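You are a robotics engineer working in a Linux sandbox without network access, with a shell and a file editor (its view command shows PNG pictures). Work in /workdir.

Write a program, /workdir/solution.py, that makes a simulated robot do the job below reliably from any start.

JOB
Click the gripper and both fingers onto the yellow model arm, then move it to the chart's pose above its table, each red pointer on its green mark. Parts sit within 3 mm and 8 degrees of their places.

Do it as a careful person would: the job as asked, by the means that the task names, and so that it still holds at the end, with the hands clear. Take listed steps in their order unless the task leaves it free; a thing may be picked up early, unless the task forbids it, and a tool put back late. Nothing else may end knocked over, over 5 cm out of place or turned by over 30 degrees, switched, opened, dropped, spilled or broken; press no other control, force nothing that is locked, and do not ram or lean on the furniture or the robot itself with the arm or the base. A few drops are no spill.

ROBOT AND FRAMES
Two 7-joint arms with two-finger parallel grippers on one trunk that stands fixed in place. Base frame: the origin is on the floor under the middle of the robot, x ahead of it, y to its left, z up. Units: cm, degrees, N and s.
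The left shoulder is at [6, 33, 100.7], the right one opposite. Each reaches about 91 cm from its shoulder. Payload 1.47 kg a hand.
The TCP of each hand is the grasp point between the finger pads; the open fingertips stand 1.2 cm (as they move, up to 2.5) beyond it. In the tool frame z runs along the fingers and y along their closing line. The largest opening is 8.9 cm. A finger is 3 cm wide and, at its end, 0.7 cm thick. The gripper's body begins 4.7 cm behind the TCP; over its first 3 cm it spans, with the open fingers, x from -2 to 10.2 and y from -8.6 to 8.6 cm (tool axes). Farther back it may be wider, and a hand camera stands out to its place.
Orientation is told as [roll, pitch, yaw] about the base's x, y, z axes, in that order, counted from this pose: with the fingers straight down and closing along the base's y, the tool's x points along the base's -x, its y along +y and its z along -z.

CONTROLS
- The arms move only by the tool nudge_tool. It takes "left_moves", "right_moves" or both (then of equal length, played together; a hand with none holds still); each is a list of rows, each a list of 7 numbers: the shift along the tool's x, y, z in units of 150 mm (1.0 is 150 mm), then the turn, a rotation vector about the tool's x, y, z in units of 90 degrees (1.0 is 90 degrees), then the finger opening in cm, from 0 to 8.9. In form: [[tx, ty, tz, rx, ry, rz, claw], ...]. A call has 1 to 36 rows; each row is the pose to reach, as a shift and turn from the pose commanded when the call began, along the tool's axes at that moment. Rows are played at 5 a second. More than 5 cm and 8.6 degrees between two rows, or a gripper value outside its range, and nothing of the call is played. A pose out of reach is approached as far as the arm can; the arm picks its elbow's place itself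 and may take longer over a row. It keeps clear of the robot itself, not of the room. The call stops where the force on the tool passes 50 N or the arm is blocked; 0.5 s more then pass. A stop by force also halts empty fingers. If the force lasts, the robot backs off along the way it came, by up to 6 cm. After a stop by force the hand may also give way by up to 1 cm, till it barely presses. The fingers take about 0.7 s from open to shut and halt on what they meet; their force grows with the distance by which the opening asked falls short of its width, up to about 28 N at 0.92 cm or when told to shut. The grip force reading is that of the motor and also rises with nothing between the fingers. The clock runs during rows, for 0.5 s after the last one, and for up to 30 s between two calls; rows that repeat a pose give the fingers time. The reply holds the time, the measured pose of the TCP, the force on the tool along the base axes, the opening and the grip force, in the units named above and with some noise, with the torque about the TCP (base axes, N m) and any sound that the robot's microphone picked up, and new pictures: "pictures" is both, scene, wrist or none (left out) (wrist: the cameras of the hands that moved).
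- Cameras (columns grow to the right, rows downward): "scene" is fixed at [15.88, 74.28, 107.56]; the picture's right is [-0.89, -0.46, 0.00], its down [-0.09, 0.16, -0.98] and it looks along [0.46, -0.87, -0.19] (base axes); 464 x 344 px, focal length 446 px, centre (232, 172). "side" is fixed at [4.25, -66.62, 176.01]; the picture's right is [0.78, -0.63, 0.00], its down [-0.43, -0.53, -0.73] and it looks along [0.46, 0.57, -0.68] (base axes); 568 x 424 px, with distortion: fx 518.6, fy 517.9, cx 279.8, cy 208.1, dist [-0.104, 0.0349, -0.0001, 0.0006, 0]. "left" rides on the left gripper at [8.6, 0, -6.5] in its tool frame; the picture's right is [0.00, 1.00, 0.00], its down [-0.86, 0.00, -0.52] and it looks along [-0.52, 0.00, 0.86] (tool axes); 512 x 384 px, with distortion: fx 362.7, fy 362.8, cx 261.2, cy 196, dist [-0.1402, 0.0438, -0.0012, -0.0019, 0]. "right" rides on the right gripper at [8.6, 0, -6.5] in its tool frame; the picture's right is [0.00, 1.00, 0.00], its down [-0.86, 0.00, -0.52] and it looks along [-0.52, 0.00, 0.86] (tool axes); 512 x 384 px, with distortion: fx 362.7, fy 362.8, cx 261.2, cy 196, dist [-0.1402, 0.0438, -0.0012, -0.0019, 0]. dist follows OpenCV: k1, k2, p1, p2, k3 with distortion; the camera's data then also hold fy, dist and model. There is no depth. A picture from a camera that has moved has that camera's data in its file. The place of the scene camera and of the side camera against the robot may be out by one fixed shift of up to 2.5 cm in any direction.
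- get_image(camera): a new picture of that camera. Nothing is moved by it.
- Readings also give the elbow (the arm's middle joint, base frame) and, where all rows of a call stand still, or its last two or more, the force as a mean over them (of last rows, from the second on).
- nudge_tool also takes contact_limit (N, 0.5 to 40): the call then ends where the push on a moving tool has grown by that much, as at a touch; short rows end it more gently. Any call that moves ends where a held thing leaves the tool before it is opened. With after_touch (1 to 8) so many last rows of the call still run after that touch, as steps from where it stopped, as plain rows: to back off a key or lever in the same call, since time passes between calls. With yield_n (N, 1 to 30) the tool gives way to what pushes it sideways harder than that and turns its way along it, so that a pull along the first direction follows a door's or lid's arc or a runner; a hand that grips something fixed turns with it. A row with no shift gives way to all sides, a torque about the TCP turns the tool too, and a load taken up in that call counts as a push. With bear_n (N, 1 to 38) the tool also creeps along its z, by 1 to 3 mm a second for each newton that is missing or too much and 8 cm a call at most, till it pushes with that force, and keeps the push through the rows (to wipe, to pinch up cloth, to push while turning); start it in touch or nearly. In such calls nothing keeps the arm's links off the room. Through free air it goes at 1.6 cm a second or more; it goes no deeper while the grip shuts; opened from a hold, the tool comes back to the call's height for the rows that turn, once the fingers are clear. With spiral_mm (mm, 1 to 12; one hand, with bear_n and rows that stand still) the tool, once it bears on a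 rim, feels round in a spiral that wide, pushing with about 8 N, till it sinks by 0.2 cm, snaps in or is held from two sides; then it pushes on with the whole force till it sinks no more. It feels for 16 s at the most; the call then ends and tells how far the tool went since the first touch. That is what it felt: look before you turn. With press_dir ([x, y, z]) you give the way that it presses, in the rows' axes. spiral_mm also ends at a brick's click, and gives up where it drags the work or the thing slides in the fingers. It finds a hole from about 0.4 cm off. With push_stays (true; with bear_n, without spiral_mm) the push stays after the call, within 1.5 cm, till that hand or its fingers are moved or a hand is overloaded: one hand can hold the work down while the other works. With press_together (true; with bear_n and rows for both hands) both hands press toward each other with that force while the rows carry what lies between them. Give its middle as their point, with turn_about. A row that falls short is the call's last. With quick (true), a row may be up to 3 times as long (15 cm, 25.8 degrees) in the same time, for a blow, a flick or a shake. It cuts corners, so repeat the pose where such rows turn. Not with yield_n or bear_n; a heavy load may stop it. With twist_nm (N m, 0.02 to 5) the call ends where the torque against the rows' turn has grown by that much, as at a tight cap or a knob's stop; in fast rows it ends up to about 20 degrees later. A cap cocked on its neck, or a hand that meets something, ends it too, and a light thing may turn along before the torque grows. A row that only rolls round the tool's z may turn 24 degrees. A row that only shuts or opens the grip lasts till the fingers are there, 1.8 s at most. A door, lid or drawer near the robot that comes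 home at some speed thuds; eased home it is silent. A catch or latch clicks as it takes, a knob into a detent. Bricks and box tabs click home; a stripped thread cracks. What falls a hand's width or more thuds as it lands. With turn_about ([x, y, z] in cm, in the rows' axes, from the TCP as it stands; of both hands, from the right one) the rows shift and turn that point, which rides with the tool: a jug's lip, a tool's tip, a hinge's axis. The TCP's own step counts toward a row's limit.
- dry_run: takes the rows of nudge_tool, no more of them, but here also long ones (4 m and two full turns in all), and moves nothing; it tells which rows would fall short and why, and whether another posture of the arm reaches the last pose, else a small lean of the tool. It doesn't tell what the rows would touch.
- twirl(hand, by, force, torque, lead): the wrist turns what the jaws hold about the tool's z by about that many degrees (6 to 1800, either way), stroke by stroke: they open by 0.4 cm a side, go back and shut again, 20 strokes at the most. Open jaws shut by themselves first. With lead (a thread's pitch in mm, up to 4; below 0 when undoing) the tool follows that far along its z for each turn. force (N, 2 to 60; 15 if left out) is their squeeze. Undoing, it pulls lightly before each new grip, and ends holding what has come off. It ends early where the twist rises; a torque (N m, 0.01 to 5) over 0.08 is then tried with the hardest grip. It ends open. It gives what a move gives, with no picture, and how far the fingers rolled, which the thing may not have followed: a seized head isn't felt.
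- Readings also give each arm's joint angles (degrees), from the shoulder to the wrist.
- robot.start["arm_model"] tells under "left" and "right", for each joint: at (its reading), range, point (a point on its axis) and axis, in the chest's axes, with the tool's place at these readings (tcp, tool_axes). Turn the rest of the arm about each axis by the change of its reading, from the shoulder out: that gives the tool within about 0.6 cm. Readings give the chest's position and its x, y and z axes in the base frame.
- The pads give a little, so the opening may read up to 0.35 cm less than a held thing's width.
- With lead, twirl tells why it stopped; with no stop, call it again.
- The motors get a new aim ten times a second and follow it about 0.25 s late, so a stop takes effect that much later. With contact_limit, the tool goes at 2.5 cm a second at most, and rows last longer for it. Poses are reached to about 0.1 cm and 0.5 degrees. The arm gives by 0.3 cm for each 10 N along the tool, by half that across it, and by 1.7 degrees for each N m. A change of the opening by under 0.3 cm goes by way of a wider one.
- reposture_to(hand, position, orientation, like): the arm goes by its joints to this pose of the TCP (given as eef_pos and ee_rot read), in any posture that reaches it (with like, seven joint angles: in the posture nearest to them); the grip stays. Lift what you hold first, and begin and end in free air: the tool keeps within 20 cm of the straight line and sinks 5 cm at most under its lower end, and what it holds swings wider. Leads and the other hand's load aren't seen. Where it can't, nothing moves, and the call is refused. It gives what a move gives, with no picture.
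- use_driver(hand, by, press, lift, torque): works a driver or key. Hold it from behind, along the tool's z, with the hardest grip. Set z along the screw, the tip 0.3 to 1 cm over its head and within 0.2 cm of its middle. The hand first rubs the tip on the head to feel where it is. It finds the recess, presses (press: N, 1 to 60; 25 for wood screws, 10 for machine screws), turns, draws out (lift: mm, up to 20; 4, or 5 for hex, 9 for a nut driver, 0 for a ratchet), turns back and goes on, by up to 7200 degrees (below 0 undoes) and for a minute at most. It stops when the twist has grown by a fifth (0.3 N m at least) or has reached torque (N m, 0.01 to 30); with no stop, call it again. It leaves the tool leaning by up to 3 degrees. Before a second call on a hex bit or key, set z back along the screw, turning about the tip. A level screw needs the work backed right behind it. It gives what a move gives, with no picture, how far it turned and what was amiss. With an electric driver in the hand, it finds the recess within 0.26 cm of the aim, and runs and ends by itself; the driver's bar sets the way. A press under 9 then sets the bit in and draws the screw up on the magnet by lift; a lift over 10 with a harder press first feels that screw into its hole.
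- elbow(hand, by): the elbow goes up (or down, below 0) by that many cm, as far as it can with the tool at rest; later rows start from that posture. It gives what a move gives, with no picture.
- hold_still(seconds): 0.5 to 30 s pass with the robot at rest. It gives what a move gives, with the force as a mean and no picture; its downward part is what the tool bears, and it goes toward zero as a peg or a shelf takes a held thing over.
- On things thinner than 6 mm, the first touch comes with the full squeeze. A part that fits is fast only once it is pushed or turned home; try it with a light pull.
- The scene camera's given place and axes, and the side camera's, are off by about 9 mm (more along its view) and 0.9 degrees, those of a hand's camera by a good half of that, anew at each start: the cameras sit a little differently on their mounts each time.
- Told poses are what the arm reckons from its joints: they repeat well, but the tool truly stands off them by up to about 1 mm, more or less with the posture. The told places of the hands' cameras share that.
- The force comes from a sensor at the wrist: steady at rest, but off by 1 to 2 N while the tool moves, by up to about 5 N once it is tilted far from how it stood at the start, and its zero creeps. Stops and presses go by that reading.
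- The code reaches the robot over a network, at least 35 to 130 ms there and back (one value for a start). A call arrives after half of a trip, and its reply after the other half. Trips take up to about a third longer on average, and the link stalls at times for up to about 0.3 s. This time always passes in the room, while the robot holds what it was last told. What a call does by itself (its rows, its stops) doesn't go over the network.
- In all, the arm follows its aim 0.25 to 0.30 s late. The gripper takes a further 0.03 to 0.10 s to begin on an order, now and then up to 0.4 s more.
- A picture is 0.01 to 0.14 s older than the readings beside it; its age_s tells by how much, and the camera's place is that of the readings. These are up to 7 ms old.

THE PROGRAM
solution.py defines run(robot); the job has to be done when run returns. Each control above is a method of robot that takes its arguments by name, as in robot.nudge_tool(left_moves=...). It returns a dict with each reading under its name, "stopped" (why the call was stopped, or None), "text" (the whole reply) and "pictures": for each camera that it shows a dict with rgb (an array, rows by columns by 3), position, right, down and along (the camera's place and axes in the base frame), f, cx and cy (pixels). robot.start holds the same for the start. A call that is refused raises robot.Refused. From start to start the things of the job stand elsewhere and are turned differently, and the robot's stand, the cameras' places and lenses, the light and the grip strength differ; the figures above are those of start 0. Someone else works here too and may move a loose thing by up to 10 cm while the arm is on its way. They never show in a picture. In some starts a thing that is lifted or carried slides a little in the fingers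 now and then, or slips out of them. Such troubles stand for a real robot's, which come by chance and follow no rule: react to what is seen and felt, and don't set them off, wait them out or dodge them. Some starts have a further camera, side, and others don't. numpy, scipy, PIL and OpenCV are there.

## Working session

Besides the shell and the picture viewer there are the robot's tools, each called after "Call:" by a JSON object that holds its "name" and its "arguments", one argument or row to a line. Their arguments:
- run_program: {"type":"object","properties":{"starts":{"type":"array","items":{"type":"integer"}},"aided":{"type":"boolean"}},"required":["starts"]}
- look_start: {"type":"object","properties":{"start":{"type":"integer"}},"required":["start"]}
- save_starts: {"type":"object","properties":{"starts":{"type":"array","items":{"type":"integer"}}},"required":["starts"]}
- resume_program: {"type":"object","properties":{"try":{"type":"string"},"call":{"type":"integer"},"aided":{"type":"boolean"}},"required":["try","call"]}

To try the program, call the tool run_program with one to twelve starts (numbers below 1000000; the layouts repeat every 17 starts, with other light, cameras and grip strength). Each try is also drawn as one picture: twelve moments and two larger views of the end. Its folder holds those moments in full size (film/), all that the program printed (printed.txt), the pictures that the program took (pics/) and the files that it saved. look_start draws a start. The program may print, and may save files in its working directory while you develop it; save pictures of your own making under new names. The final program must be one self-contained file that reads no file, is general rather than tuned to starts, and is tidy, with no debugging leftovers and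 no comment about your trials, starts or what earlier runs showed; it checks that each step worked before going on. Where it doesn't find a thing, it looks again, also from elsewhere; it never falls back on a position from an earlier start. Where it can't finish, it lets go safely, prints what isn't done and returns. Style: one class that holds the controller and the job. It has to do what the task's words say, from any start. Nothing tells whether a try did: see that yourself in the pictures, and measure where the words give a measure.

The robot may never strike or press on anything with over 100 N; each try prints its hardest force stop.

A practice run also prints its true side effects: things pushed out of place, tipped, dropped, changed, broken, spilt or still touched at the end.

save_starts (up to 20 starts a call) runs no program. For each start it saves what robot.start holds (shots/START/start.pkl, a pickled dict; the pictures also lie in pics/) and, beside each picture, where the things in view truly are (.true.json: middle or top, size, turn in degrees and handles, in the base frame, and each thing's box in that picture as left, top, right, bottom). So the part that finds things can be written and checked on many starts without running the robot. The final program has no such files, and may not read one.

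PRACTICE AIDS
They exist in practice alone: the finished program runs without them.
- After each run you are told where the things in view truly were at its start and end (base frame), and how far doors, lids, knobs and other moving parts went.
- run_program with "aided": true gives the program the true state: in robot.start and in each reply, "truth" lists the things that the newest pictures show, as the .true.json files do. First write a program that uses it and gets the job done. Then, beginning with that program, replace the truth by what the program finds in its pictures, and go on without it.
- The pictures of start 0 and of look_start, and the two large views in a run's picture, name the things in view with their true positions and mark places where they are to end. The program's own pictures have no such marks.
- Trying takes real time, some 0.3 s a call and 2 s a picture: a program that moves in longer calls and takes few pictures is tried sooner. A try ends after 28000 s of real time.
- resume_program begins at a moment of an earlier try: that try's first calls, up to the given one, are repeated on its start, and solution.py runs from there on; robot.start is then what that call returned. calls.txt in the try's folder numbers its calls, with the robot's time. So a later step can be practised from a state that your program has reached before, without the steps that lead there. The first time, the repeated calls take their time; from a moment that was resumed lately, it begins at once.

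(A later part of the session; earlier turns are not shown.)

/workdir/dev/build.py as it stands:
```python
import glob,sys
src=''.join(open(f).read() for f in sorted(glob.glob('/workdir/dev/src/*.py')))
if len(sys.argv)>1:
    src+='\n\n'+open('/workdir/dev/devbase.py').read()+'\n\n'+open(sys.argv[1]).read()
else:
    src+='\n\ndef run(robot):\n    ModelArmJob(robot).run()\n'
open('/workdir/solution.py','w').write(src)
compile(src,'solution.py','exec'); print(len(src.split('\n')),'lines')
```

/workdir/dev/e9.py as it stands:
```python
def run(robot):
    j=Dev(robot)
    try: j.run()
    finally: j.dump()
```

```bash
cd /workdir/dev; sed -n 1,380p src/z_job.py
```

```text
class ModelArmJob:
    """Drives the robot and does the job: look, mount the three parts, pose the model arm, check."""

    def __init__(self, robot):
        self.robot = robot
        self.reply = robot.start
        self.chains = {hand: make_chain(robot.start, hand) for hand in HANDS}
        self.aim = {hand: self.tool(hand) for hand in HANDS}
        self.claw = {hand: min(8.9, robot.start[hand + "_width"]) for hand in HANDS}
        self.lens = {hand: inv(self.tool(hand)) @ make_view(robot.start["pictures"][hand]).told for hand in HANDS}
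        self.mounts = {hand: np.eye(4) for hand in HANDS}
        self.parking = {hand: parking_posture(self.chains[hand], self.posture(hand)) for hand in HANDS}
        self.random = np.random.default_rng(0)
        self.clouds = {}
        self.table = TABLE
        self.bare = np.zeros(MAP.shape[:2], bool)
        self.heights = room_heights(self.bare, 25.0, 0.0)
        self.kit = None
        self.joints = PARKED.copy()
        self.goal = np.full(5, np.nan)
        self.posed = False
        self.in_doubt = False
        self.model_views = []
        self.failed_grasps = []
        self.loose = []
        self.held = None
        self.seated = [False] * len(PARTS)

    # ------------------------------------------------------------------------ the job

    def run(self):
        try:
            self.take_stock(self.survey(self.find_kit()))
            self.read_goal()
            for _ in range(3):
                self.mount_parts()
                self.pose_arm(self.goal)
                self.posed = self.check()
                if self.posed:
                    break
        except (RuntimeError, self.robot.Refused) as trouble:
            print("Stopped:", trouble)
        self.leave()
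        missing = [f"the {kind.name} is not mounted" for (kind, _), there in zip(PARTS, self.seated) if not there]
        missing += ["the model arm is not confirmed in the chart's pose"] * (not self.posed)
        print("Not done: " + "; ".join(missing) if missing else "Done: parts mounted, all pointers on their marks.")

    def mount_parts(self):
        for _ in range(14):
            if self.in_doubt:
                self.confirm(self.inspect())
            if all(self.seated):
                return
            if np.abs(self.joints - PARKED).max() > 12:
                self.pose_arm(PARKED)
            self.mount_next()
        if not all(self.seated):
            raise RuntimeError("a part could not be mounted")

    def leave(self):
        """Sets down whatever is held and takes both hands away."""
        try:
            if self.held:
                self.put_down()
            for hand in HANDS:
                self.park(hand)
        except (RuntimeError, self.robot.Refused) as trouble:
            print("The hands are not parked:", trouble)

    # ------------------------------------------------------------------------ readings and plain moves

    def tool(self, hand):
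        spin = Rotation.from_euler("xyz", self.reply[hand + "_ee_rot"], degrees=True).as_matrix()
        return frame(self.reply[hand + "_eef_pos"], spin) @ FINGERS_DOWN

    def posture(self, hand):
        return np.array(self.reply[hand + "_joint angles"], float)

    def width(self, hand):
        return self.reply[hand + "_width"]

    def heard(self, sound):
        return any(line.startswith("heard") and sound in line for line in self.reply["text"].splitlines())

    def note(self, hand, reply, aim):
        """Takes in a move's reply; tells whether the move went through."""
        self.reply = reply
        through = not (reply["stopped"] or "out of reach" in reply["text"] or "leant on" in reply["text"])
        self.aim[hand] = aim if through else self.tool(hand)
        self.in_doubt |= "leant on" in reply["text"] or any(self.heard(sound) for sound in ("pop", "click", "thud"))
        return through

    def move(self, hand, poses, step=2.0, angle=5.0, rest=0, **options):
        """Moves the tool through the poses on straight lines; tells whether it got there."""
        rows = interpolate([self.aim[hand], *poses], step, angle)[1:]
        rows += rows[-1:] * rest
        while rows:
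            batch, rows = rows[:36], rows[36:]
            moves = [[*(difference(self.aim[hand], pose) / ([15] * 3 + [90] * 3)).tolist(), float(self.claw[hand])]
                     for pose in batch]
            if not self.note(hand, self.robot.nudge_tool(**{hand + "_moves": moves}, **options), batch[-1]):
                return False
        return True

    def set_claw(self, hand, opening):
        if abs(opening - self.claw[hand]) > 0.01:
            self.claw[hand] = opening
            self.move(hand, [self.aim[hand]], rest=2)

    def grip(self, hand, width):
        """Shuts the fingers; tells whether they hold something that wide."""
        self.set_claw(hand, 0.0)
        return -0.35 < self.width(hand) - width < 0.3

    # ------------------------------------------------------------------------ keeping clear of things

    def part_pose(self, index, joints=None):
        return link_frames(self.kit, self.joints if joints is None else joints)[4] @ PARTS[index][1]

    def model_solids(self, joints=None):
        """The model arm with the parts that are on it."""
        solids = kit_solids(self.kit, self.joints if joints is None else joints)
        for index in np.flatnonzero(self.seated):
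            solids += placed(self.part_pose(index, joints), PARTS[index][0].solids)
        return solids

    def obstacles(self, joints=None, without=None):
        if self.kit is None:
            return []
        solids = self.model_solids(joints) + placed(self.kit @ shift(z=-GROUND_SPARE), [BOARD])
        for thing in self.loose:
            solids += placed(thing.pose, thing.kind.solids) if thing is not without else []
        return solids

    def cloud(self, opening, load):
        """Points on the hand and on what it holds, each with the distance that it is to keep."""
        key = round(opening, 1)
        if key not in self.clouds:
            solids = hand_solids(key)
            tips = surface(solids[:2] + [solids[8], solids[13]], 0.5)
            rest = surface(solids[2:8] + solids[9:13] + solids[14:], 1.2)
            self.clouds[key] = np.r_[tips, rest], np.r_[np.zeros(len(tips)), np.full(len(rest), 0.45)]
        points, radii = self.clouds[key]
        if load:
            extra = surface(load, 0.7)
            return np.r_[points, extra], np.r_[radii, np.zeros(len(extra))]
        return points, radii

    def room_for(self, points, radii, solids):
        """The least clearance in each row of points, counted up to 3 cm."""
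        room = points[..., 2] - self.table + GROUND_SPARE - on_map(self.heights, points) - radii
        radii = np.broadcast_to(radii, room.shape)
        lows, highs = (points - radii[..., None]).min(-2) - 3, (points + radii[..., None]).max(-2) + 3
        for s in solids:
            span = np.abs(s.pose[:3, :3]) @ s.half
            near = ((s.pose[:3, 3] + span > lows) & (s.pose[:3, 3] - span < highs)).all(-1)
            if near.any():
                room[near] = np.minimum(room[near], distance(points[near], [s]) - radii[near])
        return np.minimum(room.min(-1), 3.0)

    def hand_room(self, tools, opening, solids, load=None):
        points, radii = self.cloud(opening, load)
        return self.room_for(apply(np.asarray(tools), points), radii, solids)

    def arm_room(self, hand, postures, solids, other_posture):
        """Clearance of the arm's links from the room, from the other arm and from the robot's own columns."""
        balls, other = arm_balls(self.chains[hand], postures), arm_balls(self.chains[OTHER[hand]], other_posture)[0]
        columns = [self.chains[side].points[0] - drop * Z for side in HANDS for drop in (8, 16, 24)]

        def apart(mine, centres, radii):
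            return (np.linalg.norm(balls[:, mine, None] - centres, axis=-1) - BALL_RADII[mine, None] - radii).min((1, 2))

        outer = (BALL_LINKS >= 2) & (BALL_LINKS < 7)
        return np.min([self.room_for(balls[:, outer], BALL_RADII[outer], solids),
                       apart(BALL_LINKS >= 2, other, BALL_RADII + 1.5), apart(BALL_LINKS >= 4, columns, 7.0),
                       apart(BALL_LINKS >= 5, balls[:, None, BALL_LINKS < 2], BALL_RADII[BALL_LINKS < 2])], axis=0)

    def choose(self, options, extra=None, enough=3):
        """The options (hand, path, cost) whose paths an arm can follow, the best first, each with its posture.

        extra gives an option's further cost, such as that of the steps after it.
        """
        options, solids, found = sorted(options, key=lambda option: option.cost), self.obstacles(), []
        for first in range(0, len(options), 16):
            batch = options[first:first + 16]
            if len(found) >= enough and batch[0].cost + 1.0 > min(option.total for option in found):
                break
            for hand in HANDS:
                mine, chain = [option for option in batch if option.hand == hand], self.chains[hand]
                if not mine:
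                    continue
                solved = solve_postures(chain, np.array([option.path[0] for option in mine]), self.posture(hand))
                for option, postures, costs in zip(mine, *solved):
                    postures = postures[np.isfinite(costs)]
                    if not len(postures):
                        continue
                    trails, costs = follow(chain, postures, interpolate(option.path, 4.0, 10.0))
                    room = self.arm_room(hand, trails, solids, self.parking[OTHER[hand]]).reshape(len(postures), -1).min(1)
                    costs += np.abs(postures - self.posture(hand)).max(1) / 200 + np.where(room > 1.0, 2 - room / 1.5, np.inf)
                    option.posture, option.total = postures[costs.argmin()], option.cost + costs.min()
                    if extra and np.isfinite(option.total):
                        option.total += extra(option)
                    if np.isfinite(option.total):
                        found.append(option)
        return sorted(found, key=lambda option: option.total)

    def route(self, hand, goal):
        """Corner postures of a clear way through joint space, or None."""
        chain, start, solids = self.chains[hand], self.posture(hand), self.obstacles()
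        load = placed(self.held.grip, self.held.kind.solids) if self.held and self.held.hand == hand else None

        def room(postures):
            return np.minimum(self.hand_room(tool_poses(chain, postures), self.width(hand), solids, load),
                              self.arm_room(hand, postures, solids, self.posture(OTHER[hand])))

        ends = np.array([start, goal])
        end_tools, end_room = tool_poses(chain, ends), room(ends)

        def clear(corners):
            for step in (12.0, 1.5):
                postures = straight(corners, step)
                places = tool_poses(chain, postures)[:, :3, 3]
                from_ends = np.linalg.norm(places[:, None] - end_tools[:, :3, 3], axis=-1)
                if (room(postures) < np.minimum(2.0, (end_room - 0.1 + 0.12 * from_ends).min(1))).any():
                    return False
                if load and places[:, 0].min() < min(end_tools[:, 0, 3].min(), self.kit[0, 3] - 18) - 2:
                    return False
            return True

        def eased(spread):
            """Both end postures with the tool raised and drawn back."""
            moved = end_tools.copy()
            moved[:, :3, 3] += self.random.uniform(0, spread, (2, 1)) * (Z - 0.7 * end_tools[:, :3, 2])
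            moved[:, :3, 3] += self.random.normal(0, spread / 4, (2, 3)) - spread / 5 * X
            postures = ends
            for _ in range(6):
                postures = np.clip(postures + joint_step(chain, postures, moved, 0.01)[0], chain.low + 12, chain.high - 12)
            return postures

        if clear(ends):
            return ends
        for spread in (6, 10, 14, 18, 24, 30):
            tries = []
            for _ in range(12):
                a, b = eased(spread)
                between = (a + b) / 2 + self.random.normal(0, spread, 7) + [0, -spread, 0, 0, 0, 0, 0]
                between = np.clip(between, chain.low + 12, chain.high - 12)
                tries += [[start, a, goal], [start, b, goal], [start, a, b, goal], [start, a, between, b, goal]]
            for corners in sorted(tries, key=lambda corners: len(straight(corners))):
                if clear(corners):
                    return np.array(corners)
        return None

    def travel(self, hand, posture, goal):
        """Takes the arm by its joints, along a clear way, to that posture at the goal pose."""
        corners = self.route(hand, posture)
        if corners is None:
            return False
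        behind, ahead = corners[0], list(corners[1:])
        while ahead:
            pose = tool_poses(self.chains[hand], ahead[0])[0] if ahead[1:] else goal
            stride = np.abs(ahead[0] - behind).max()
            reply = self.reposture(hand, ahead[0], pose) if stride < 70 else None
            if reply is None and stride > 10:
                ahead.insert(0, (behind + ahead[0]) / 2)
            elif reply is None or not self.note(hand, reply, pose) or self.lost():
                return False
            else:
                behind = ahead.pop(0)
        return True

    def reposture(self, hand, posture, pose):
        try:
            return self.robot.reposture_to(hand=hand, position=pose[:3, 3].tolist(), like=posture.tolist(),
                                           orientation=[float(a) for a in roll_pitch_yaw(pose @ FINGERS_DOWN)])
        except self.robot.Refused:
            return None

    def park(self, hand):
        posture = self.parking[hand]
        for _ in range(4):
            if np.abs(self.posture(hand) - posture).max() < 12:
                return
            if self.travel(hand, posture, tool_poses(self.chains[hand], posture)[0]):
                return
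        raise RuntimeError(f"the {hand} arm found no way to its parking place")

    def reach(self, choices):
        """Takes a hand to the start of the first choice that it can get to, and gives that choice."""
        for choice in choices[:6]:
            self.park(OTHER[choice.hand])
            if self.travel(choice.hand, choice.posture, choice.path[0]):
                return choice
            if self.lost():
                break
        return None

    # ------------------------------------------------------------------------ looking

    def picture(self, hand):
        """Lets the hand come to rest and takes a picture with its camera."""
        self.move(hand, [self.aim[hand]])
        view = make_view(self.robot.get_image(camera=hand)["pictures"][hand], hand, self.tool(hand), self.width(hand))
        view.pose = view.told @ self.mounts[hand]
        return view

    def look(self, eye, target, hands=HANDS, liked_roll=None):
        """A picture of the target from that place, or from the nearest one that a hand can get to."""
        options = []
        for hand in hands:
            busy = 0.0 if np.abs(self.posture(hand) - self.parking[hand]).max() > 12 else 0.7
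            for move in (0 * X, -5 * X, 5 * Z, 5 * Z - 8 * X, 8 * Z + 6 * X):
                along = unit(np.subtract(target, eye + move))
                down = unit(np.cross(along, Y))
                camera = frame(eye + move, np.column_stack([np.cross(down, along), down, along]))
                rolls = np.arange(-180, 180, 30)
                poses = [camera @ turn(Z, -roll - (liked_roll or 0)) @ turn(X, -5) @ inv(self.lens[hand] @ self.mounts[hand])
                         for roll in rolls]
                options += [SimpleNamespace(hand=hand, path=[pose], cost=busy + np.linalg.norm(move) / 3
                                            + abs(roll) / (150 if liked_roll is None else 30))
                            for pose, roll, room in zip(poses, rolls, self.hand_room(poses, 8.9, self.obstacles()))
                            if room > 1.5]
        choice = self.reach(self.choose(options))
        if not choice:
            return []
        self.set_claw(choice.hand, 8.9)
        return [self.picture(choice.hand)]

    def find_kit(self):
        """Finds the pegboard that the model arm stands on; gives the view that showed it."""
        views = [make_view(self.robot.start["pictures"][hand], hand, self.tool(hand), self.width(hand)) for hand in HANDS]
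        for hand in HANDS:
            self.move(hand, [shift(z=max(0.0, 112 - self.tool(hand)[2, 3])) @ self.aim[hand]], step=3.0)
        places = [(30, 14), (30, -12), (22, -35), (22, 38), (42, 10)]
        while True:
            for view in views:
                covered = silhouette(view, own_fingers(view), 6)
                lattice = hole_lattice(dark_dots(view, TABLE + 1, (20, -60), (90, 60), covered))
                kit, score = match_board(view, *lattice, covered) if lattice else (None, 0)
                if score > 0.35:
                    self.kit = kit
                    self.map_room([view])
                    return view
            if not places:
                raise RuntimeError("the model arm's board was not found")
            x, y = places.pop(0)
            views = self.look(np.array([x - 4, y, 120]), (x + 20, y * 0.7, TABLE), liked_roll=0)

    def sweep(self):
        """Views of the board and of the table round it, from both hands."""
        views = []
        for hand, stations in SURVEY.items():
            for eye, target, roll in stations:
                new = self.look(apply(self.kit, eye), apply(self.kit, target), [hand], roll)
                self.map_room(new)
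                views += new
        return views

    def survey(self, first_view):
        """Sweeps the table, and calibrates the hands' cameras on the board's holes."""
        views = self.sweep()
        for whole_board in (True, False):
            sightings = [(view, *holes) for view in [first_view, *views] for holes in [board_holes(view, self.kit, self.joints)]
                         if holes and (not whole_board or (np.ptp(holes[0], axis=0)[:2] / PITCH > np.add(HOLES, -1.5)).all())]
            if any(sum(view.hand == hand for view, _, _ in sightings) < 2 - whole_board for hand in HANDS):
                raise RuntimeError("the board was not seen well enough")
            self.kit, self.mounts = calibrate(sightings, self.kit)
            for view in [first_view, *views]:
                view.pose = view.told @ self.mounts[view.hand]
        self.table = self.kit[2, 3] - 1
        self.bare[:] = False
        self.map_room([first_view, *views])
        return views

    def map_room(self, views):
        self.bare |= distance(MAP + 0.5 * Z, placed(self.kit, [BOARD])) < 1.5
        for view in views:
            self.bare |= bare_table(view, self.kit, self.joints)
```

```bash
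cd /workdir/dev; sed -n 381,760p src/z_job.py
```

```text
        self.heights = room_heights(self.bare, self.kit[0, 3] - 18, self.kit[1, 3] + 18)

    # ------------------------------------------------------------------------ keeping track of the loose things

    def unaccounted(self, kind):
        """How many things of that kind are neither mounted, held nor known on the table."""
        known = [thing.kind for thing in self.loose + [self.held] if thing]
        known += [part for (part, _), there in zip(PARTS, self.seated) if there]
        return (2 if kind is FINGER else 1) - sum(other is kind for other in known)

    def spot(self, views, kind, rest, low, high):
        """Things of that kind and rest that the views show between the corners, the clearest first."""
        solids, found = self.obstacles(), []
        board = apply(self.kit @ BOARD.pose, outline(BOARD, 1.0)[0])[:, :2]
        levels = [(low, high, self.table), (np.maximum(low, board.min(0)), np.minimum(high, board.max(0)), self.table + 1)]
        for merit, pose in sorted((guess for a, b, level in levels if (b > a).all()
                                   for guess in guesses(views, kind, rest, a, b, level)), key=lambda guess: -guess[0]):
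            ring = middle(kind, pose) + outline(cylinder(np.eye(4), kind.solids[0].half.max() + 1.8, 1), 0.7)[0]
            free = distance(surface(placed(pose, kind.solids[:1]), 0.5), solids).min() > -0.3
            on_table = on_map(self.bare, ring).mean()
            if len(found) < 6 and merit > 0.26 and free and on_table > 0.52:
                pose, share = settle(views, kind, pose, solids)
                if share > 0.3 and stands_out(views, kind, pose, solids):
                    found.append(SimpleNamespace(kind=kind, pose=pose, merit=merit + share + on_table / 3))
        return found

    def take_stock(self, views, place=None):
        """Adds the things that are unaccounted for, as far as the views show them (near that place)."""
        low, high = (place[:2] - 15, place[:2] + 15) if place is not None else self.kit[:2, 3] + [[-30, -52], [24, 26]]
        for view in views:
            view.covered = silhouette(view, own_fingers(view) + self.model_solids()[len(FIXTURE):], 2)
        for kind in (GRIPPER, STAND, FINGER):
            if self.unaccounted(kind) > 0:
                found = [thing for rest in kind.rests[:3] for thing in self.spot(views, kind, rest, low, high)]
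                for thing in sorted(found, key=lambda thing: -thing.merit):
                    free = distance(surface(placed(thing.pose, kind.solids[:1]), 0.5), self.obstacles()).min() > -0.3
                    if self.unaccounted(kind) > 0 and free:
                        self.loose.append(thing)

    def search_near(self, place):
        """Looks at that place of the table from three sides for whatever is unaccounted for."""
        target = np.array([*place[:2], self.table])
        views = [view for side in ((-16, 0, 30), (-5, 15, 30), (-5, -15, 30)) for view in self.look(target + side, target)]
        self.map_room(views)
        self.forget_moved(views)
        self.take_stock(views, target)

    def forget_moved(self, views):
        """Forgets the things that the views should show and don't; gives the places where they were."""
        places = []
        for thing in list(self.loose):
            others = self.obstacles(without=thing)
            corners = surface(placed(thing.pose, thing.kind.solids[:1]), 1.0)
            showing = [view for view, row in zip(views, colours_at(views, corners, others)) if np.isfinite(row).mean() > 0.8]
            if showing and not refine(showing, thing.kind, thing.pose, others)[1] > 0.25:
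                self.loose = [other for other in self.loose if other is not thing]
                places.append(thing.pose[:3, 3])
        return places

    def find_again(self, kind):
        """Sweeps the table anew, then looks closer all round the kit, till a thing of that kind is known."""
        views = self.sweep()
        self.forget_moved(views)
        self.take_stock(views)
        for place in [(6, 12), (8, -12), (-20, 14), (-20, -12), (-14, -38), (4, -36)]:
            if any(thing.kind is kind for thing in self.loose):
                return
            self.search_near(apply(self.kit, (*place, 0)))
        if not any(thing.kind is kind for thing in self.loose):
            raise RuntimeError(f"the {kind.name} was not found")

    # ------------------------------------------------------------------------ picking up and setting down

    def pick_options(self, thing, floor):
        """Ways to take the thing from the table with the pads above that plane of its own frame."""
        kind, others, options = thing.kind, self.obstacles(without=thing), []
        ground = (thing.pose[2, :3], lowest(drawn(kind, thing.pose)) + 0.2 - thing.pose[2, 3])
        for grasp in grasps(kind, [ground, floor]):
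            tool = thing.pose @ grasp.pose
            lean = np.degrees(np.arccos(np.clip(-tool[2, 2], -1, 1)))
            if lean > 62 or abs(tool[2, 1]) > 0.1:
                continue
            for spare in (2.2, 1.2):
                room = self.hand_room([tool @ shift(z=-back) for back in (0, 1, 2, 3.5, 5, 7, 9)], grasp.width + spare, others)
                if room.min() > 0.3:
                    cost = grasp.cost + (lean / 40) ** 2 + (2.2 - spare) + 1.5 * max(0, 1.0 - room[1:].min())
                    cost += sum(4 for failed in self.failed_grasps if np.less(gap(failed, tool), (1, 10)).all())
                    options += [SimpleNamespace(hand=hand, path=[tool @ shift(z=-9), tool], cost=cost + 0.2 * grasp.width,
                                                thing=thing, grasp=grasp, opening=grasp.width + spare) for hand in HANDS]
                    break
        return options

    def pick(self, choices):
        """Takes up a thing as one of the choices says, with a close look before each step toward it."""
        choice = self.reach(choices)
        if not choice:
            return False
        hand, thing, views = choice.hand, choice.thing, []
        self.set_claw(hand, choice.opening)
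        others, expected = self.obstacles(without=thing), thing.pose
        for back in (3.0, 0.0):
            views.append(self.picture(hand))
            thing.pose, share = refine(views, thing.kind, thing.pose, others, (0.15, 0.15, 0.05, 4), (7, 4, 2.5, 1.5))
            far, turned = gap(expected, thing.pose)
            still = refine(views[-1:], thing.kind, thing.pose, others, (0.02, 0.02, 0.02, 1), (2,))[1]
            if still < 0.25 or far > 0.7 or turned > 15 or not self.move(
                    hand, [thing.pose @ choice.grasp.pose @ shift(z=-back)], step=0.5, contact_limit=6):
                break
        else:
            if self.grip(hand, choice.grasp.width):
                self.loose = [other for other in self.loose if other is not thing]
                self.held = SimpleNamespace(hand=hand, kind=thing.kind, grip=inv(self.tool(hand)) @ thing.pose,
                                            width=self.width(hand), opening=choice.opening)
                self.move(hand, [shift(z=0.8) @ self.aim[hand], shift(z=0.8) @ self.aim[hand] @ shift(z=-7)], step=1.0)
                return True
            self.set_claw(hand, choice.opening)
        self.move(hand, [choice.path[0]], step=1.0)
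        self.failed_grasps.append(choice.path[1])
        self.loose = [other for other in self.loose if other is not thing]
        self.search_near(expected[:3, 3])
        return False

    def lost(self):
        return self.held is not None and abs(self.width(self.held.hand) - self.held.width) > 0.5

    def release(self, away):
        """Opens the hand and draws it back."""
        hand, opening, self.held = self.held.hand, self.held.opening, None
        self.set_claw(hand, opening)
        self.move(hand, [self.aim[hand] @ shift(z=-away)], step=1.0)

    def recover(self):
        """After a part has left the fingers: looks for it under the hand."""
        place = self.tool(self.held.hand)[:3, 3]
        self.release(0.0)
        self.search_near(place)

    def put_down(self):
        """Sets the held part on a free spot of the table, resting as handily as the grip allows."""
        held, solids, options = self.held, self.obstacles(), []
        spots = apply(self.kit, [(x, y, -1) for x in (-20, -12, -4) for y in (-6, -14, 2, -28, 10)])
        for rank, rest in enumerate(held.kind.rests):
            for roll in range(0, 360, 90):
                pose = resting(held.kind, rest @ turn(Z, roll))
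                tool = pose @ inv(held.grip)
                if tool[2, 2] > -0.45 or lowest(placed(tool, pad_solids(held.opening))) < 0.05:
                    continue
                for spot in spots[distance(spots + Z, solids) > 4.5][:4]:
                    for yaw in range(0, 360, 45):
                        end = shift(*spot) @ turn(Z, yaw) @ tool
                        path = [shift(z=5) @ end, end, end @ shift(z=-6)]
                        if self.hand_room(path, held.opening, solids).min() > 0.25:
                            options.append(SimpleNamespace(hand=held.hand, path=path, cost=2 * rank + 1 + tool[2, 2]))
        choice = None if self.lost() else self.reach(self.choose(options))
        if self.lost():
            return self.recover()
        if not choice:
            raise RuntimeError(f"no place was found to set the {held.kind.name} down")
        self.move(held.hand, [shift(z=-0.6) @ choice.path[1]], step=0.2, contact_limit=3)
        self.release(6.0)
        self.search_near(choice.path[1][:3, 3])

    # ------------------------------------------------------------------------ mounting the parts

    def seat_options(self, hand, kind, grip, width):
        """Ways to bring a part that is held like that onto a free seat."""
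        solids, options = self.obstacles(), []
        for index, (part, _) in enumerate(PARTS):
            for k in range(kind.symmetry * (part is kind and not self.seated[index])):
                spin = turn(Z, 360 / kind.symmetry * k)
                seat = self.part_pose(index) @ spin
                path = [seat @ shift(z=3) @ inv(grip), seat @ inv(grip), seat @ inv(grip) @ shift(z=-3.5)]
                room = min(self.hand_room(interpolate(path[:2], 1.0), width, solids).min(),
                           self.hand_room(interpolate(path[1:], 1.0), width + 1.2, solids).min())
                if room > 0.2:
                    options.append(SimpleNamespace(hand=hand, path=path, cost=0.8 * index, index=index, spin=spin))
        return options

    def mount_next(self):
        """One attempt to fetch a part that is still loose and to seat it."""
        kind = PARTS[self.seated.index(False)][0]
        if not any(thing.kind is kind for thing in self.loose):
            self.find_again(kind)
        things, costs = [thing for thing in self.loose if thing.kind is kind], {}

        def seating(option):
            grip = inv(option.grasp.pose)
            key = (option.hand, option.grasp.width, *np.round(grip[:3, 2:], 1).ravel())
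            if key not in costs:
                choices = self.choose(self.seat_options(option.hand, kind, grip, option.grasp.width))
                costs[key] = choices[0].total if choices else np.inf
            return costs[key]

        for thing in sorted(things, key=lambda thing: np.linalg.norm(thing.pose[:2, 3] - self.kit[:2, 3])):
            choices = self.choose(self.pick_options(thing, (Z, 0.5)), seating)
            if choices:
                return self.pick(choices) and self.seat()
        self.shift_part(things)

    def shift_part(self, things):
        """Turns a part over, or moves it into the open, where no grip on it leads to its seat."""
        for rank in range(len(things[0].kind.rests)):
            options = []
            for thing, roll in [(thing, roll) for thing in things for roll in range(0, 360, 90)]:
                pose = resting(thing.kind, thing.kind.rests[rank] @ turn(Z, roll))
                options += [option for option in self.pick_options(thing, (pose[2, :3], 0.3 - pose[2, 3]))
                            if (pose @ option.grasp.pose)[2, 2] < -0.55]
            choices = self.choose(options)
            if choices:
                return self.pick(choices) and self.put_down()
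        raise RuntimeError(f"the {things[0].kind.name} cannot be gripped where it is")

    def measure_grip(self, view):
        """Updates where the part sits between the pads, in which it may have slid or turned."""
        held = self.held

        def fitted(start, spread, reaches):
            def moved(v):
                return shift(v[0], 0, v[1] + 1.5) @ turn(Y, v[2]) @ shift(z=-1.5) @ start

            values, shares = fit_edges([view], lambda v: drawn(held.kind, view.tool @ moved(v)), spread, (), reaches)
            return moved(values), np.nan_to_num(shares[0])

        held.grip, share = fitted(held.grip, (0.04, 0.04, 0.7), (4, 2.5, 1.5))
        return share

    def measure_seat(self, view, index):
        """The seat's pose as this view has it, or None where the view shows that it isn't there."""
        others = self.obstacles() + placed(view.tool @ self.held.grip, self.held.kind.solids)

        def frames(v):
            return link_frames(shift(*v[:3]) @ self.kit, self.joints + [0, 0, 0, v[3], v[4]])

        def head(v):
            wrist, flange = frames(v)[3:]
            if index == 0:
                return placed(wrist, LINKS[3][:1]) + placed(flange, LINKS[4])
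            return drawn(GRIPPER, flange)

        values, shares = fit_edges([view], head, (0.08, 0.08, 0.05, 0.5, 1.0), others, (8, 5, 3, 2, 1.5))
        return None if shares[0] < 0.33 else frames(values)[4] @ PARTS[index][1]

    def seat(self):
        """Carries the held part to its seat and presses it home, feeling round the seat if it doesn't go in."""
        held, hand = self.held, self.held.hand
        choice = None if self.lost() else self.reach(self.choose(self.seat_options(hand, held.kind, held.grip, held.width)))
        for aside in FEELING if choice else []:
            view = self.picture(hand)
            if self.lost():
                break
            self.measure_grip(view)
            seat = self.measure_seat(view, choice.index)
            if seat is None:
                self.in_doubt = True
                break
            across = view.tool[:3, 1]
            home = shift(*aside[0] * unit(np.cross(seat[:3, 2], across)) + aside[1] * across) @ seat @ choice.spin

            def tool_at(height):
                return home @ shift(z=height) @ inv(held.grip)

            self.move(hand, [tool_at(1.3)], step=0.5, rest=1, contact_limit=5)
            self.move(hand, [tool_at(-0.2)], step=0.1, contact_limit=6)
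            snapped = self.heard("snap")
            if not snapped and not self.lost() and (inv(home) @ self.tool(hand) @ held.grip)[2, 3] < 0.45:
                self.move(hand, [tool_at(-0.6)], step=0.08, contact_limit=12)
                snapped = self.heard("snap")
            if snapped:
                self.release(3.5)
                self.seated[choice.index] = True
                return self.confirm([self.picture(hand)])
            self.move(hand, [tool_at(3.0)], step=0.7)
        self.put_down()

    def confirm(self, views):
        """Checks that the views show the mounted parts in their places, and takes note of those that are gone."""
        for index in np.flatnonzero(self.seated):
            kind, pose = PARTS[index][0], self.part_pose(index)
            _, shares = fit_edges(views, lambda v: drawn(kind, pose @ shift(*v)), (0.08,) * 3, self.obstacles(), (4, 2.5, 1.5))
            if mean_share(shares) < 0.33:
                self.seated[index] = False
        if not self.seated[0]:
            self.seated = [False] * len(PARTS)

    # ------------------------------------------------------------------------ posing the model arm

    def inspect(self, number=2):
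        """Views the model arm from its dials' side and measures its joints."""
        turret, views = link_frames(self.kit, self.joints)[0], []
        centre = apply(inv(turret), np.mean([link_frames(self.kit, self.joints)[k][:3, 3] for k in (1, 2, 4)], axis=0))
        for side in [(-26, 12, 16), (-27, -10, 13), (-18, 20, 22), (-20, 0, 26)][:number]:
            views += self.look(apply(turret, centre + side), apply(turret, centre))

        def arm(joints):
            flange = link_frames(self.kit, joints)[4]
            parts = [s for (kind, seat), there in zip(PARTS, self.seated) if there for s in drawn(kind, flange @ seat)]
            return kit_solids(self.kit, joints)[len(FIXTURE):] + parts

        def fitted(joints, reaches=(6, 4, 2.5, 1.5, 1.5)):
            values, shares = fit_edges(views, lambda v: arm(joints + v), (3, 3, 3, 5, 5), placed(self.kit, FIXTURE), reaches)
            return joints + values, np.nan_to_num(mean_share(shares))

        joints, share = fitted(self.joints)
        if self.in_doubt or share < 0.45:
            for joint in np.eye(5):
                fits = [(*fitted(joints + turned * joint, (4, 2)), turned) for turned in range(-42, 43, 7)]
                joints = max(fits, key=lambda fit: fit[1] - 0.01 * bool(fit[2]))[0]
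            joints, share = fitted(joints)
        if share < 0.3:
            raise RuntimeError("the model arm is not seen where it should be")
        self.joints, self.model_views, self.in_doubt = joints, views, False
        return views

    def read_goal(self):
        """Takes the pose to reach from the green marks on the dials."""
        for number in (2, 4):
            turns = green_marks(self.inspect(number), self.kit, self.joints, self.obstacles())
            self.goal = np.where(np.isfinite(self.goal), self.goal, DETENT * np.round((self.joints + turns) / DETENT))
            if np.isfinite(self.goal).all():
                return
        raise RuntimeError("the green marks were not all seen")

    def turn_joints(self, goal, link, holds):
        """Grips the link by one of the holds and leads it along while the joints go to the goal."""
        start, options = self.joints, []
        steps = [start + (goal - start) * share for share in np.linspace(0, 1, int(np.abs(goal - start).max() / 4) + 2)]
        for hold in holds:
            tools = [link_frames(self.kit, joints)[link] @ hold.pose for joints in steps]
            way_in, way_out = ([tool @ shift(z=-back) for back in (5, 3, 1.5, 0)] for tool in (tools[0], tools[-1]))
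            rooms = [self.hand_room(way, hold.width + 2, self.obstacles(joints)).min()
                     for way, joints in ((way_in, start), (way_out, goal))]
            rooms += [self.hand_room([tool], hold.width + 1, self.obstacles(joints))[0]
                      for tool, joints in list(zip(tools, steps))[::4]]
            if min(rooms) > 0.25:
                options += [SimpleNamespace(hand=hand, path=[way_in[0], *tools[::3], tools[-1], way_out[0]], cost=hold.cost,
                                            tools=tools, width=hold.width) for hand in HANDS]
        choice = self.reach(self.choose(options))
        if not choice:
            return False
        hand = choice.hand
        self.set_claw(hand, choice.width + 2)
        if self.move(hand, choice.tools[:1], step=0.5, contact_limit=6) and self.grip(hand, choice.width):
            self.move(hand, choice.tools[1:], rest=2, contact_limit=25)
            self.joints = steps[int(np.argmin([sum(np.divide(gap(tool, self.tool(hand)), (1, 5))) for tool in choice.tools]))]
        self.set_claw(hand, choice.width + 2)
        self.move(hand, [self.aim[hand] @ shift(z=-5)], step=1.0)
        return True

    def pose_arm(self, goal):
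        """Twists the flange by the gripper, then leads the other four joints by the wrist's housing."""
        for _ in range(3):
            if abs(goal[4] - self.joints[4]) > 3 and self.seated[0]:
                holds = [SimpleNamespace(pose=hold.pose, width=hold.width, cost=hold.cost + 1 + hold.pose[2, 2])
                         for hold in grasps(GRIPPER, [(Z, 0.5)]) if hold.width < 3]
                self.turn_joints(np.r_[self.joints[:4], goal[4]], 4, holds)
            if np.abs(goal - self.joints)[:4].max() > 3:
                holds = [SimpleNamespace(pose=turn(X, roll) @ SIDEWAYS @ turn(Z, spin) @ turn(Y, lean)
                                         @ shift(z=-0.1 - fingertip(3.0) - 1.5 * abs(np.sin(np.radians(lean)))),
                                         width=3.0, cost=abs(roll) / 15 + abs(lean) / 10)
                         for spin in (0, 180) for roll in (0, -15, 15) for lean in (0, -20, 20)]
                self.turn_joints(np.r_[goal[:4], self.joints[4]], 3, holds)
            self.inspect()
            if np.abs(goal - self.joints).max() <= 3:
                return

    def check(self):
        """Whether the latest views show all parts in place and every pointer on its mark."""
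        self.confirm(self.model_views)
        turns = green_marks(self.model_views, self.kit, self.joints, self.obstacles())
        if not np.isfinite(turns).all():
            turns = green_marks(self.inspect(4), self.kit, self.joints, self.obstacles())
        return all(self.seated) and np.abs(self.goal - self.joints).max() <= 4 and not (np.abs(turns) > 12).any()
```

```bash
cd /workdir/dev; python3 build.py e9.py
```

```text
1737 lines
```

Call:
{"name": "run_program", "arguments": {
  "starts": [5,9,12,16],
  "aided": true
}}

```text
start 5: the program ran to its end; ended at 266 s after 177 calls; force stops 0; side effects: none; picture: runs/020_start5/film.png
truly, at the start (base frame, cm): model gripper middle [42.8, -3.5, 75.2], turned -10.0 degrees; model finger middle [43.5, 2.6, 75.9], turned 106.0 degrees; model finger middle [45.3, 17.6, 75.9], turned 139.0 degrees; model forearm middle [59.1, 5.6, 92.2], turned to 120.0 degrees (shut 0.0, open 120.0); model arm flange middle [60.5, -0.3, 98.5], turned to 0.0 degrees (shut -30.0, open 150.0); model arm wrist middle [60.5, -0.3, 96.2], turned to -60.0 degrees (shut -90.0, open 120.0); model arm boom middle [58.1, 3.9, 86.3], turned to -60.0 degrees (shut -60.0, open 60.0); parts block middle [52.7, 15.0, 74.9], turned -90.0 degrees; red hose plug middle [41.4, 35.3, 74.7], turned -7.0 degrees; model arm turret middle [61.8, 0.4, 81.9], turned to 30.0 degrees (shut -120.0, open 120.0); black hose plug middle [52.2, 36.3, 74.7], turned -7.0 degrees; yellow hose plug middle [48.6, 42.8, 74.7], turned -7.0 degrees; blue hose plug middle [45.0, 46.8, 74.7], turned -7.0 degrees
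truly, at the end (base frame, cm): model gripper middle [51.6, -15.0, 89.1], turned 151.0 degrees; model finger middle [52.7, -15.6, 86.8], turned 150.0 degrees; model finger middle [50.5, -14.4, 86.8], turned -29.0 degrees; blue hose plug middle [45.0, 46.8, 74.7], turned -7.0 degrees
truly, parts that move: model forearm turns from 0 (shut) to 120 (open) degrees: 120 at the start, 60.3 to 120 on the way, 60.3 at the end; model arm flange turns from -30 (shut) to 150 (open) degrees: 0 at the start, -0.1 to 90 on the way, 90 at the end; model arm wrist turns from -90 (shut) to 120 (open) degrees: -60 at the start, -60.4 to 89.3 on the way, 89.2 at the end; model arm boom turns from -60 (shut) to 60 (open) degrees: -60 at the start, -60 to 30.1 on the way, 30.1 at the end; model arm turret turns from -120 (shut) to 120 (open) degrees: 30 at the start, -29.6 to 30 on the way, -29.6 at the end
Done: parts mounted, all pointers on their marks.
real 183 s, robot 161 s; calls 177, pics 31

start 9: the program ran to its end; ended at 247 s after 163 calls; force stops 0; side effects: none; picture: runs/020_start9/film.png
truly, at the start (base frame, cm): model gripper middle [52.9, -41.4, 75.2], turned 10.0 degrees; model finger middle [47.5, 0.2, 75.9], turned -32.0 degrees; model finger middle [42.7, -18.1, 75.9], turned 21.0 degrees; model forearm middle [64.1, 0.6, 92.2], turned to 120.0 degrees (shut 0.0, open 120.0); model arm flange middle [65.5, -5.3, 98.5], turned to 0.0 degrees (shut -30.0, open 150.0); model arm wrist middle [65.5, -5.3, 96.2], turned to -60.0 degrees (shut -90.0, open 120.0); model arm boom middle [63.1, -1.1, 86.3], turned to -60.0 degrees (shut -60.0, open 60.0); parts block middle [57.7, 10.0, 74.9], turned -90.0 degrees; model arm turret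 middle [66.8, -4.6, 81.9], turned to 30.0 degrees (shut -120.0, open 120.0); red hose plug middle [46.4, 30.3, 74.7], turned -7.0 degrees; model arm chart middle [83.1, -31.8, 87.3], turned -105.0 degrees
truly, at the end (base frame, cm): model gripper middle [56.6, -19.8, 89.3], turned 149.0 degrees; model finger middle [57.7, -20.5, 86.9], turned -31.0 degrees; model finger middle [55.5, -19.2, 86.9], turned -121.0 degrees
truly, parts that move: model forearm turns from 0 (shut) to 120 (open) degrees: 120 at the start, 60.5 to 120 on the way, 60.5 at the end; model arm flange turns from -30 (shut) to 150 (open) degrees: 0 at the start, -0.2 to 90 on the way, 90 at the end; model arm wrist turns from -90 (shut) to 120 (open) degrees: -60 at the start, -60.4 to 89.8 on the way, 89.8 at the end; model arm boom turns from -60 (shut) to 60 (open) degrees: -60 at the start, -60 to 29.5 on the way, 29.5 at the end; model arm turret turns from -120 (shut) to 120 (open) degrees: 30 at the start, -29.8 to 30 on the way, -29.8 at the end
Done: parts mounted, all pointers on their marks.
real 167 s, robot 145 s; calls 163, pics 26

start 12: the program ran to its end; ended at 356 s after 240 calls; force stops 0; side effects: none; picture: runs/020_start12/film.png
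truly, at the start (base frame, cm): model gripper middle [55.3, -30.7, 75.2], turned 48.0 degrees; model finger middle [63.8, 13.7, 75.9], turned 3.0 degrees; model finger middle [60.9, 7.6, 75.9], turned 59.0 degrees; model forearm middle [54.1, 0.6, 92.2], turned to 120.0 degrees (shut 0.0, open 120.0); model arm flange middle [55.5, -5.3, 98.5], turned to 0.0 degrees (shut -30.0, open 150.0); model arm wrist middle [55.5, -5.3, 96.2], turned to -60.0 degrees (shut -90.0, open 120.0); model arm boom middle [53.1, -1.1, 86.3], turned to -60.0 degrees (shut -60.0, open 60.0); model arm turret middle [56.8, -4.6, 81.9], turned to 30.0 degrees (shut -120.0, open 120.0); parts block middle [47.7, 10.0, 74.9], turned -90.0 degrees; black hose plug middle [47.2, 31.3, 74.7], turned -7.0 degrees; red hose plug middle [36.4, 30.3, 74.7], turned -7.0 degrees; yellow hose plug middle [43.6, 37.8, 74.7], turned -7.0 degrees; green hose plug middle [50.8, 40.8, 74.7], turned -7.0 degrees; blue hose plug middle [40.0, 41.8, 74.7], turned -7.0 degrees
truly, at the end (base frame, cm): model gripper middle [46.6, -19.9, 89.2], turned -29.0 degrees; model finger middle [45.4, -19.3, 86.8], turned -29.0 degrees; model finger middle [47.7, -20.6, 86.8], turned 151.0 degrees; blue hose plug middle [40.0, 41.8, 74.7], turned -7.0 degrees; model arm wrist middle [46.6, -19.9, 93.1], turned to 89.6 degrees (shut -90.0, open 120.0)
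truly, parts that move: model forearm turns from 0 (shut) to 120 (open) degrees: 120 at the start, 60.2 to 120 on the way, 60.2 at the end; model arm flange turns from -30 (shut) to 150 (open) degrees: 0 at the start, -0.1 to 90.7 on the way, 90 at the end; model arm wrist turns from -90 (shut) to 120 (open) degrees: -60 at the start, -60 to 89.6 on the way, 89.6 at the end; model arm boom turns from -60 (shut) to 60 (open) degrees: -60 at the start, -60 to 30.1 on the way, 30.1 at the end; model arm turret turns from -120 (shut) to 120 (open) degrees: 30 at the start, -29.8 to 30 on the way, -29.8 at the end
Done: parts mounted, all pointers on their marks.
real 245 s, robot 211 s; calls 240, pics 43

start 16: the program ran to its end; ended at 301 s after 192 calls; force stops 0; side effects: none; picture: runs/020_start16/film.png
truly, at the start (base frame, cm): model gripper middle [47.8, -20.4, 75.2], turned 22.0 degrees; model finger middle [58.6, 0.2, 76.9], turned -96.0 degrees; model finger middle [57.9, 24.2, 74.6], turned -61.0 degrees; model arm flange middle [60.5, 9.7, 98.5], turned to 0.0 degrees (shut -30.0, open 150.0); model forearm middle [59.1, 15.6, 92.2], turned to 120.0 degrees (shut 0.0, open 120.0); model arm wrist middle [60.5, 9.7, 96.2], turned to -60.0 degrees (shut -90.0, open 120.0); model arm boom middle [58.1, 13.9, 86.3], turned to -60.0 degrees (shut -60.0, open 60.0); parts block middle [49.8, 24.2, 74.9], turned -82.0 degrees; model arm turret middle [61.8, 10.4, 81.9], turned to 30.0 degrees (shut -120.0, open 120.0); red hose plug middle [41.4, 45.3, 74.7], turned -7.0 degrees; black hose plug middle [52.2, 46.3, 74.7], turned -7.0 degrees
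truly, at the end (base frame, cm): model gripper middle [51.5, -4.8, 89.2], turned 149.0 degrees; model finger middle [52.6, -5.4, 86.9], turned -30.0 degrees; model finger middle [50.4, -4.1, 86.9], turned -120.0 degrees; red hose plug middle [41.4, 45.3, 74.7], turned -7.0 degrees; blue hose plug middle [45.0, 56.8, 74.7], turned -7.0 degrees
truly, parts that move: model arm flange turns from -30 (shut) to 150 (open) degrees: 0 at the start, -0.2 to 90 on the way, 90 at the end; model forearm turns from 0 (shut) to 120 (open) degrees: 120 at the start, 60.8 to 120 on the way, 60.8 at the end; model arm wrist turns from -90 (shut) to 120 (open) degrees: -60 at the start, -60.2 to 89.4 on the way, 89.4 at the end; model arm boom turns from -60 (shut) to 60 (open) degrees: -60 at the start, -60 to 29.5 on the way, 29.5 at the end; model arm turret turns from -120 (shut) to 120 (open) degrees: 30 at the start, -30.3 to 30 on the way, -30.3 at the end
Done: parts mounted, all pointers on their marks.
real 199 s, robot 173 s; calls 192, pics 31
```

```bash
cd /workdir; cut -c1-260 runs/020_start12/log.txt; echo; cut -c1-260 runs/020_start16/log.txt
```

```text
survey [2-43 v9 cpu 3] (array([56.48, -4.8 , 74.97]), 10)
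take_stock [43-43 v9 cpu 12] gripper [ -1.01 -25.89] z1.0 m1.89 err [ 0.17  0.01 -0.06] tilt 0/0 | parts block [-8.77 14.79] z1.0 m1.63 err [ 0.   -0.01 -0.03] tilt 0/0 | finger [ 7.29 18.5 ] z1.0 m1.24 err [-0.03 -0.   -0.02] tilt 0/0 | finger [ 4.38 12.44] z
inspect [43-50 v11 cpu 0] (array([ 30.17, -60.14, 119.86, -60.5 ,   0.11]), [30.0, -60.0, 120.0, -60.0, 0.0], array([0.62, 0.66]), array([-59.48,  91.  , -61.57, 151.33,  84.5 ]))
read_goal [43-50 v11 cpu 0] [-30.  30.  60.  90.  90.]
pick [50-63 v13 cpu 0] (True, 'right', 'total 1.4 lean 0 open 4.8', array([0.94]), 2.61)
   [65 reposture_to] ['heard: thud', 'stopped (right hand): the held thing left the tool; the commanded pose is now the measured one']
take_stock [85-85 v16 cpu 1] parts block [-8.77 14.79] z1.0 m1.63 err [ 0.   -0.01 -0.03] tilt 0/0 | finger [ 7.29 18.5 ] z1.0 m1.24 err [-0.03 -0.   -0.02] tilt 0/0 | finger [ 4.38 12.44] z1.0 m1.23 err [-0.04  0.03 -0.02] tilt 0/0
search_near [67-85 v16 cpu 1] 
recover [65-85 v16 cpu 1] 
put_down [65-85 v16 cpu 1] 
seat [63-85 v16 cpu 2] [False, False, False]
inspect [85-96 v18 cpu 3] (array([ 29.99, -60.07, 120.01, -59.8 ,  -0.89]), [30.0, -60.0, 120.0, -60.0, 0.0], array([0.67, 0.66]), array([-58.52,  91.44, -58.  , 149.15,  96.07]))
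confirm [96-96 v18 cpu 0] ([False, False, False], (array([-0.03,  0.  , -0.01,  0.13, -0.08]), array([0.67, 0.66])))
take_stock [140-140 v28 cpu 3] parts block [-8.77 14.79] z1.0 m1.63 err [ 0.   -0.01 -0.03] tilt 0/0 | finger [ 7.29 18.5 ] z1.0 m1.24 err [-0.03 -0.   -0.02] tilt 0/0 | finger [ 4.38 12.44] z1.0 m1.23 err [-0.04  0.03 -0.02] tilt 0/0 | gripper [-23.19 -10.75]
find_again [96-140 v28 cpu 4] 
pick [140-151 v30 cpu 0] (True, 'left', 'total 1.9 lean 0 open 7.0', array([0.87]), 4.79)
measure_grip [158-158 v31 cpu 0] ('share 0.77', array([0.43]), array([ 0.03, -0.  , -0.1 ]), 'err [0.04 0.03 0.09] tilt 0/0')
measure_seat [158-158 v31 cpu 0] (0, (array([-0.04, -0.01,  0.  , -0.07, -0.01]), array([0.42])))
   [160 nudge_tool] ['heard: snap', "stopped in row 15 (left hand): the force on the tool changed by as much as was asked; the commanded pose now lies on the row's lin"]
confirm [164-164 v32 cpu 0] ([True, False, False], (array([-0.02, -0.  ,  0.1 ]), array([0.89])))
seat [151-164 v32 cpu 0] [True, False, False]
pick [164-178 v34 cpu 1] (True, 'left', 'total 2.6 lean 30 open 3.4', array([0.69]), 1.19)
measure_grip [183-183 v35 cpu 0] ('share 0.30', array([-0.13]), array([0.02, 0.  , 0.03]), 'err [0.04 0.04 0.12] tilt 1/0')
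measure_seat [183-183 v35 cpu 0] (1, (array([-0.1 , -0.08, -0.04,  0.09,  0.16]), array([0.84])))
   [185 nudge_tool] ['heard: snap', "stopped in row 15 (left hand): the force on the tool changed by as much as was asked; the commanded pose now lies on the row's lin"]
confirm [189-189 v36 cpu 0] ([True, True, False], (array([-0.12, -0.04,  0.01]), array([0.77])))
seat [178-189 v36 cpu 0] [True, True, False]
pick [189-200 v38 cpu 0] (True, 'left', 'total 4.5 lean 0 open 3.4', array([0.64]), 1.19)
measure_grip [204-204 v39 cpu 0] ('share 0.60', array([0.28]), array([-0.01,  0.  ,  0.  ]), 'err [-0.08  0.04 -0.06] tilt 0/0')
measure_seat [204-204 v39 cpu 0] (2, (array([-0.04,  0.  , -0.03, -0.07,  0.21]), array([0.8])))
   [206 nudge_tool] ['heard: snap']
confirm [210-210 v40 cpu 0] ([True, True, True], (array([-0.04,  0.02,  0.  ]), array([0.73])))
seat [200-210 v40 cpu 0] [True, True, True]
   [216 nudge_tool] ['heard: click, click, click']
turn_joints [210-218 v40 cpu 1] (True, array([ 29.99, -60.07, 120.01, -59.8 ,  90.  ]), [30.0, -60.0, 120.0, -60.0, 90.6])
   [225 nudge_tool] ['heard: click, click, click, click']
   [226 nudge_tool] ['heard: click, click, click, click']
turn_joints [218-228 v40 cpu 1] (True, array([-30.,  30.,  60.,  90.,  90.]), [-29.8, 30.1, 60.2, 89.6, 90.0])
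inspect [228-238 v42 cpu 4] (array([-30.09,  30.44,  59.68,  89.75,  89.36]), [-29.8, 30.1, 60.2, 89.6, 90.0], array([0.63, 0.65]), array([-1.8 ,  3.  ,  0.43, -0.48,  0.55]))
confirm [238-238 v42 cpu 0] ([True, True, True], (array([-0.  , -0.01, -0.02]), array([0.91, 0.96])))
check [238-238 v42 cpu 0] True

survey [2-51 v9 cpu 4] (array([61.4 , 10.24, 75.05]), 10)
take_stock [51-51 v9 cpu 7] gripper [-13.65 -30.58] z1.0 m1.90 err [-0.05  0.06  0.12] tilt 0/0 | parts block [-11.56  14.02] z1.0 m1.59 err [0.04 0.07 0.  ] tilt 0/0 | finger [-4.44 13.39] z0.0 m1.61 err [ 0.03 -0.04  0.03] tilt 90/90 | finger [ -2.78 -10.04]
inspect [51-58 v11 cpu 0] (array([ 30.17, -60.14, 120.2 , -59.83,   0.04]), [30.0, -60.0, 120.0, -60.0, 0.0], array([0.66, 0.69]), array([-60.52,  91.44, -60.56, 149.52,  93.35]))
read_goal [51-58 v11 cpu 0] [-30.  30.  60.  90.  90.]
pick [58-68 v13 cpu 0] (True, 'left', 'total 1.5 lean 0 open 4.8', array([0.92]), 2.6)
measure_grip [72-72 v14 cpu 0] ('share 0.48', array([-0.21]), array([ 0.05, -0.  ,  0.02]), 'err [ 0.01 -0.   -0.01] tilt 0/0')
measure_seat [72-72 v14 cpu 0] (0, (array([ 0.02,  0.01,  0.01, -0.3 ,  0.  ]), array([0.69])))
   [74 nudge_tool] ['heard: snap']
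confirm [78-78 v15 cpu 0] ([True, False, False], (array([ 0.  ,  0.04, -0.  ]), array([0.89])))
seat [68-78 v15 cpu 0] [True, False, False]
pick [78-91 v17 cpu 0] (True, 'left', 'total 1.6 lean 15 open 3.4', array([0.88]), 1.2)
measure_grip [97-97 v18 cpu 0] ('share 0.62', array([0.16]), array([-0.  ,  0.  , -0.02]), 'err [ 0.05 -0.02  0.07] tilt 0/1')
measure_seat [97-97 v18 cpu 0] (1, (array([-0.  , -0.02,  0.02,  0.08, -0.1 ]), array([0.77])))
   [99 nudge_tool] ['heard: snap']
confirm [103-103 v19 cpu 0] ([True, True, False], (array([-0.02, -0.07,  0.05]), array([0.82])))
seat [91-103 v19 cpu 0] [True, True, False]
pick [103-113 v21 cpu 0] (True, 'left', 'total 3.4 lean 30 open 3.4', array([0.62]), 1.2)
   [118 nudge_tool] ["stopped in row 27 (left hand): the force on the tool changed by as much as was asked; the commanded pose now lies on the row's lin"]
take_stock [136-136 v24 cpu 0] parts block [-11.56  14.02] z1.0 m1.59 err [0.04 0.07 0.  ] tilt 0/0 | finger [-19.87   2.1 ] z1.0 m1.42 err [0.04 0.04 0.03] tilt 0/0
search_near [120-136 v24 cpu 1] 
put_down [113-136 v24 cpu 2] 
shift_part [103-136 v24 cpu 3] 
pick [136-147 v26 cpu 0] (True, 'left', 'total 2.7 lean 0 open 3.4', array([0.63]), 1.2)
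measure_grip [151-151 v27 cpu 0] ('share 0.56', array([0.6]), array([ 0.01, -0.  , -0.  ]), 'err [ 0.02 -0.06  0.01] tilt 0/0')
measure_seat [151-151 v27 cpu 0] (2, (array([ 0.01, -0.04, -0.01,  0.14, -0.04]), array([0.83])))
   [153 nudge_tool] ['heard: snap']
confirm [157-157 v28 cpu 0] ([True, True, True], (array([-0.01, -0.01,  0.01]), array([0.76])))
seat [147-157 v28 cpu 0] [True, True, True]
   [162 nudge_tool] ['heard: click, click, click']
turn_joints [157-164 v28 cpu 1] (True, array([ 30.17, -60.14, 120.2 , -59.83,  90.  ]), [30.0, -60.0, 120.0, -59.9, 89.9])
   [174 nudge_tool] ['heard: click, click, click, click']
   [175 nudge_tool] ['heard: click, click, click, click']
turn_joints [164-177 v28 cpu 2] (True, array([-30.,  30.,  60.,  90.,  90.]), [-30.3, 29.5, 60.8, 89.4, 90.0])
inspect [177-188 v30 cpu 4] (array([-30.06,  29.3 ,  61.34,  89.05,  90.49]), [-30.3, 29.5, 60.8, 89.4, 90.0], array([0.67, 0.66]), array([ 0.09, -1.52, -1.48,  0.  ,  0.55]))
confirm [188-188 v30 cpu 0] ([True, True, True], (array([ 0.  , -0.01,  0.02]), array([0.95, 0.94])))
check [188-188 v30 cpu 0] True
```

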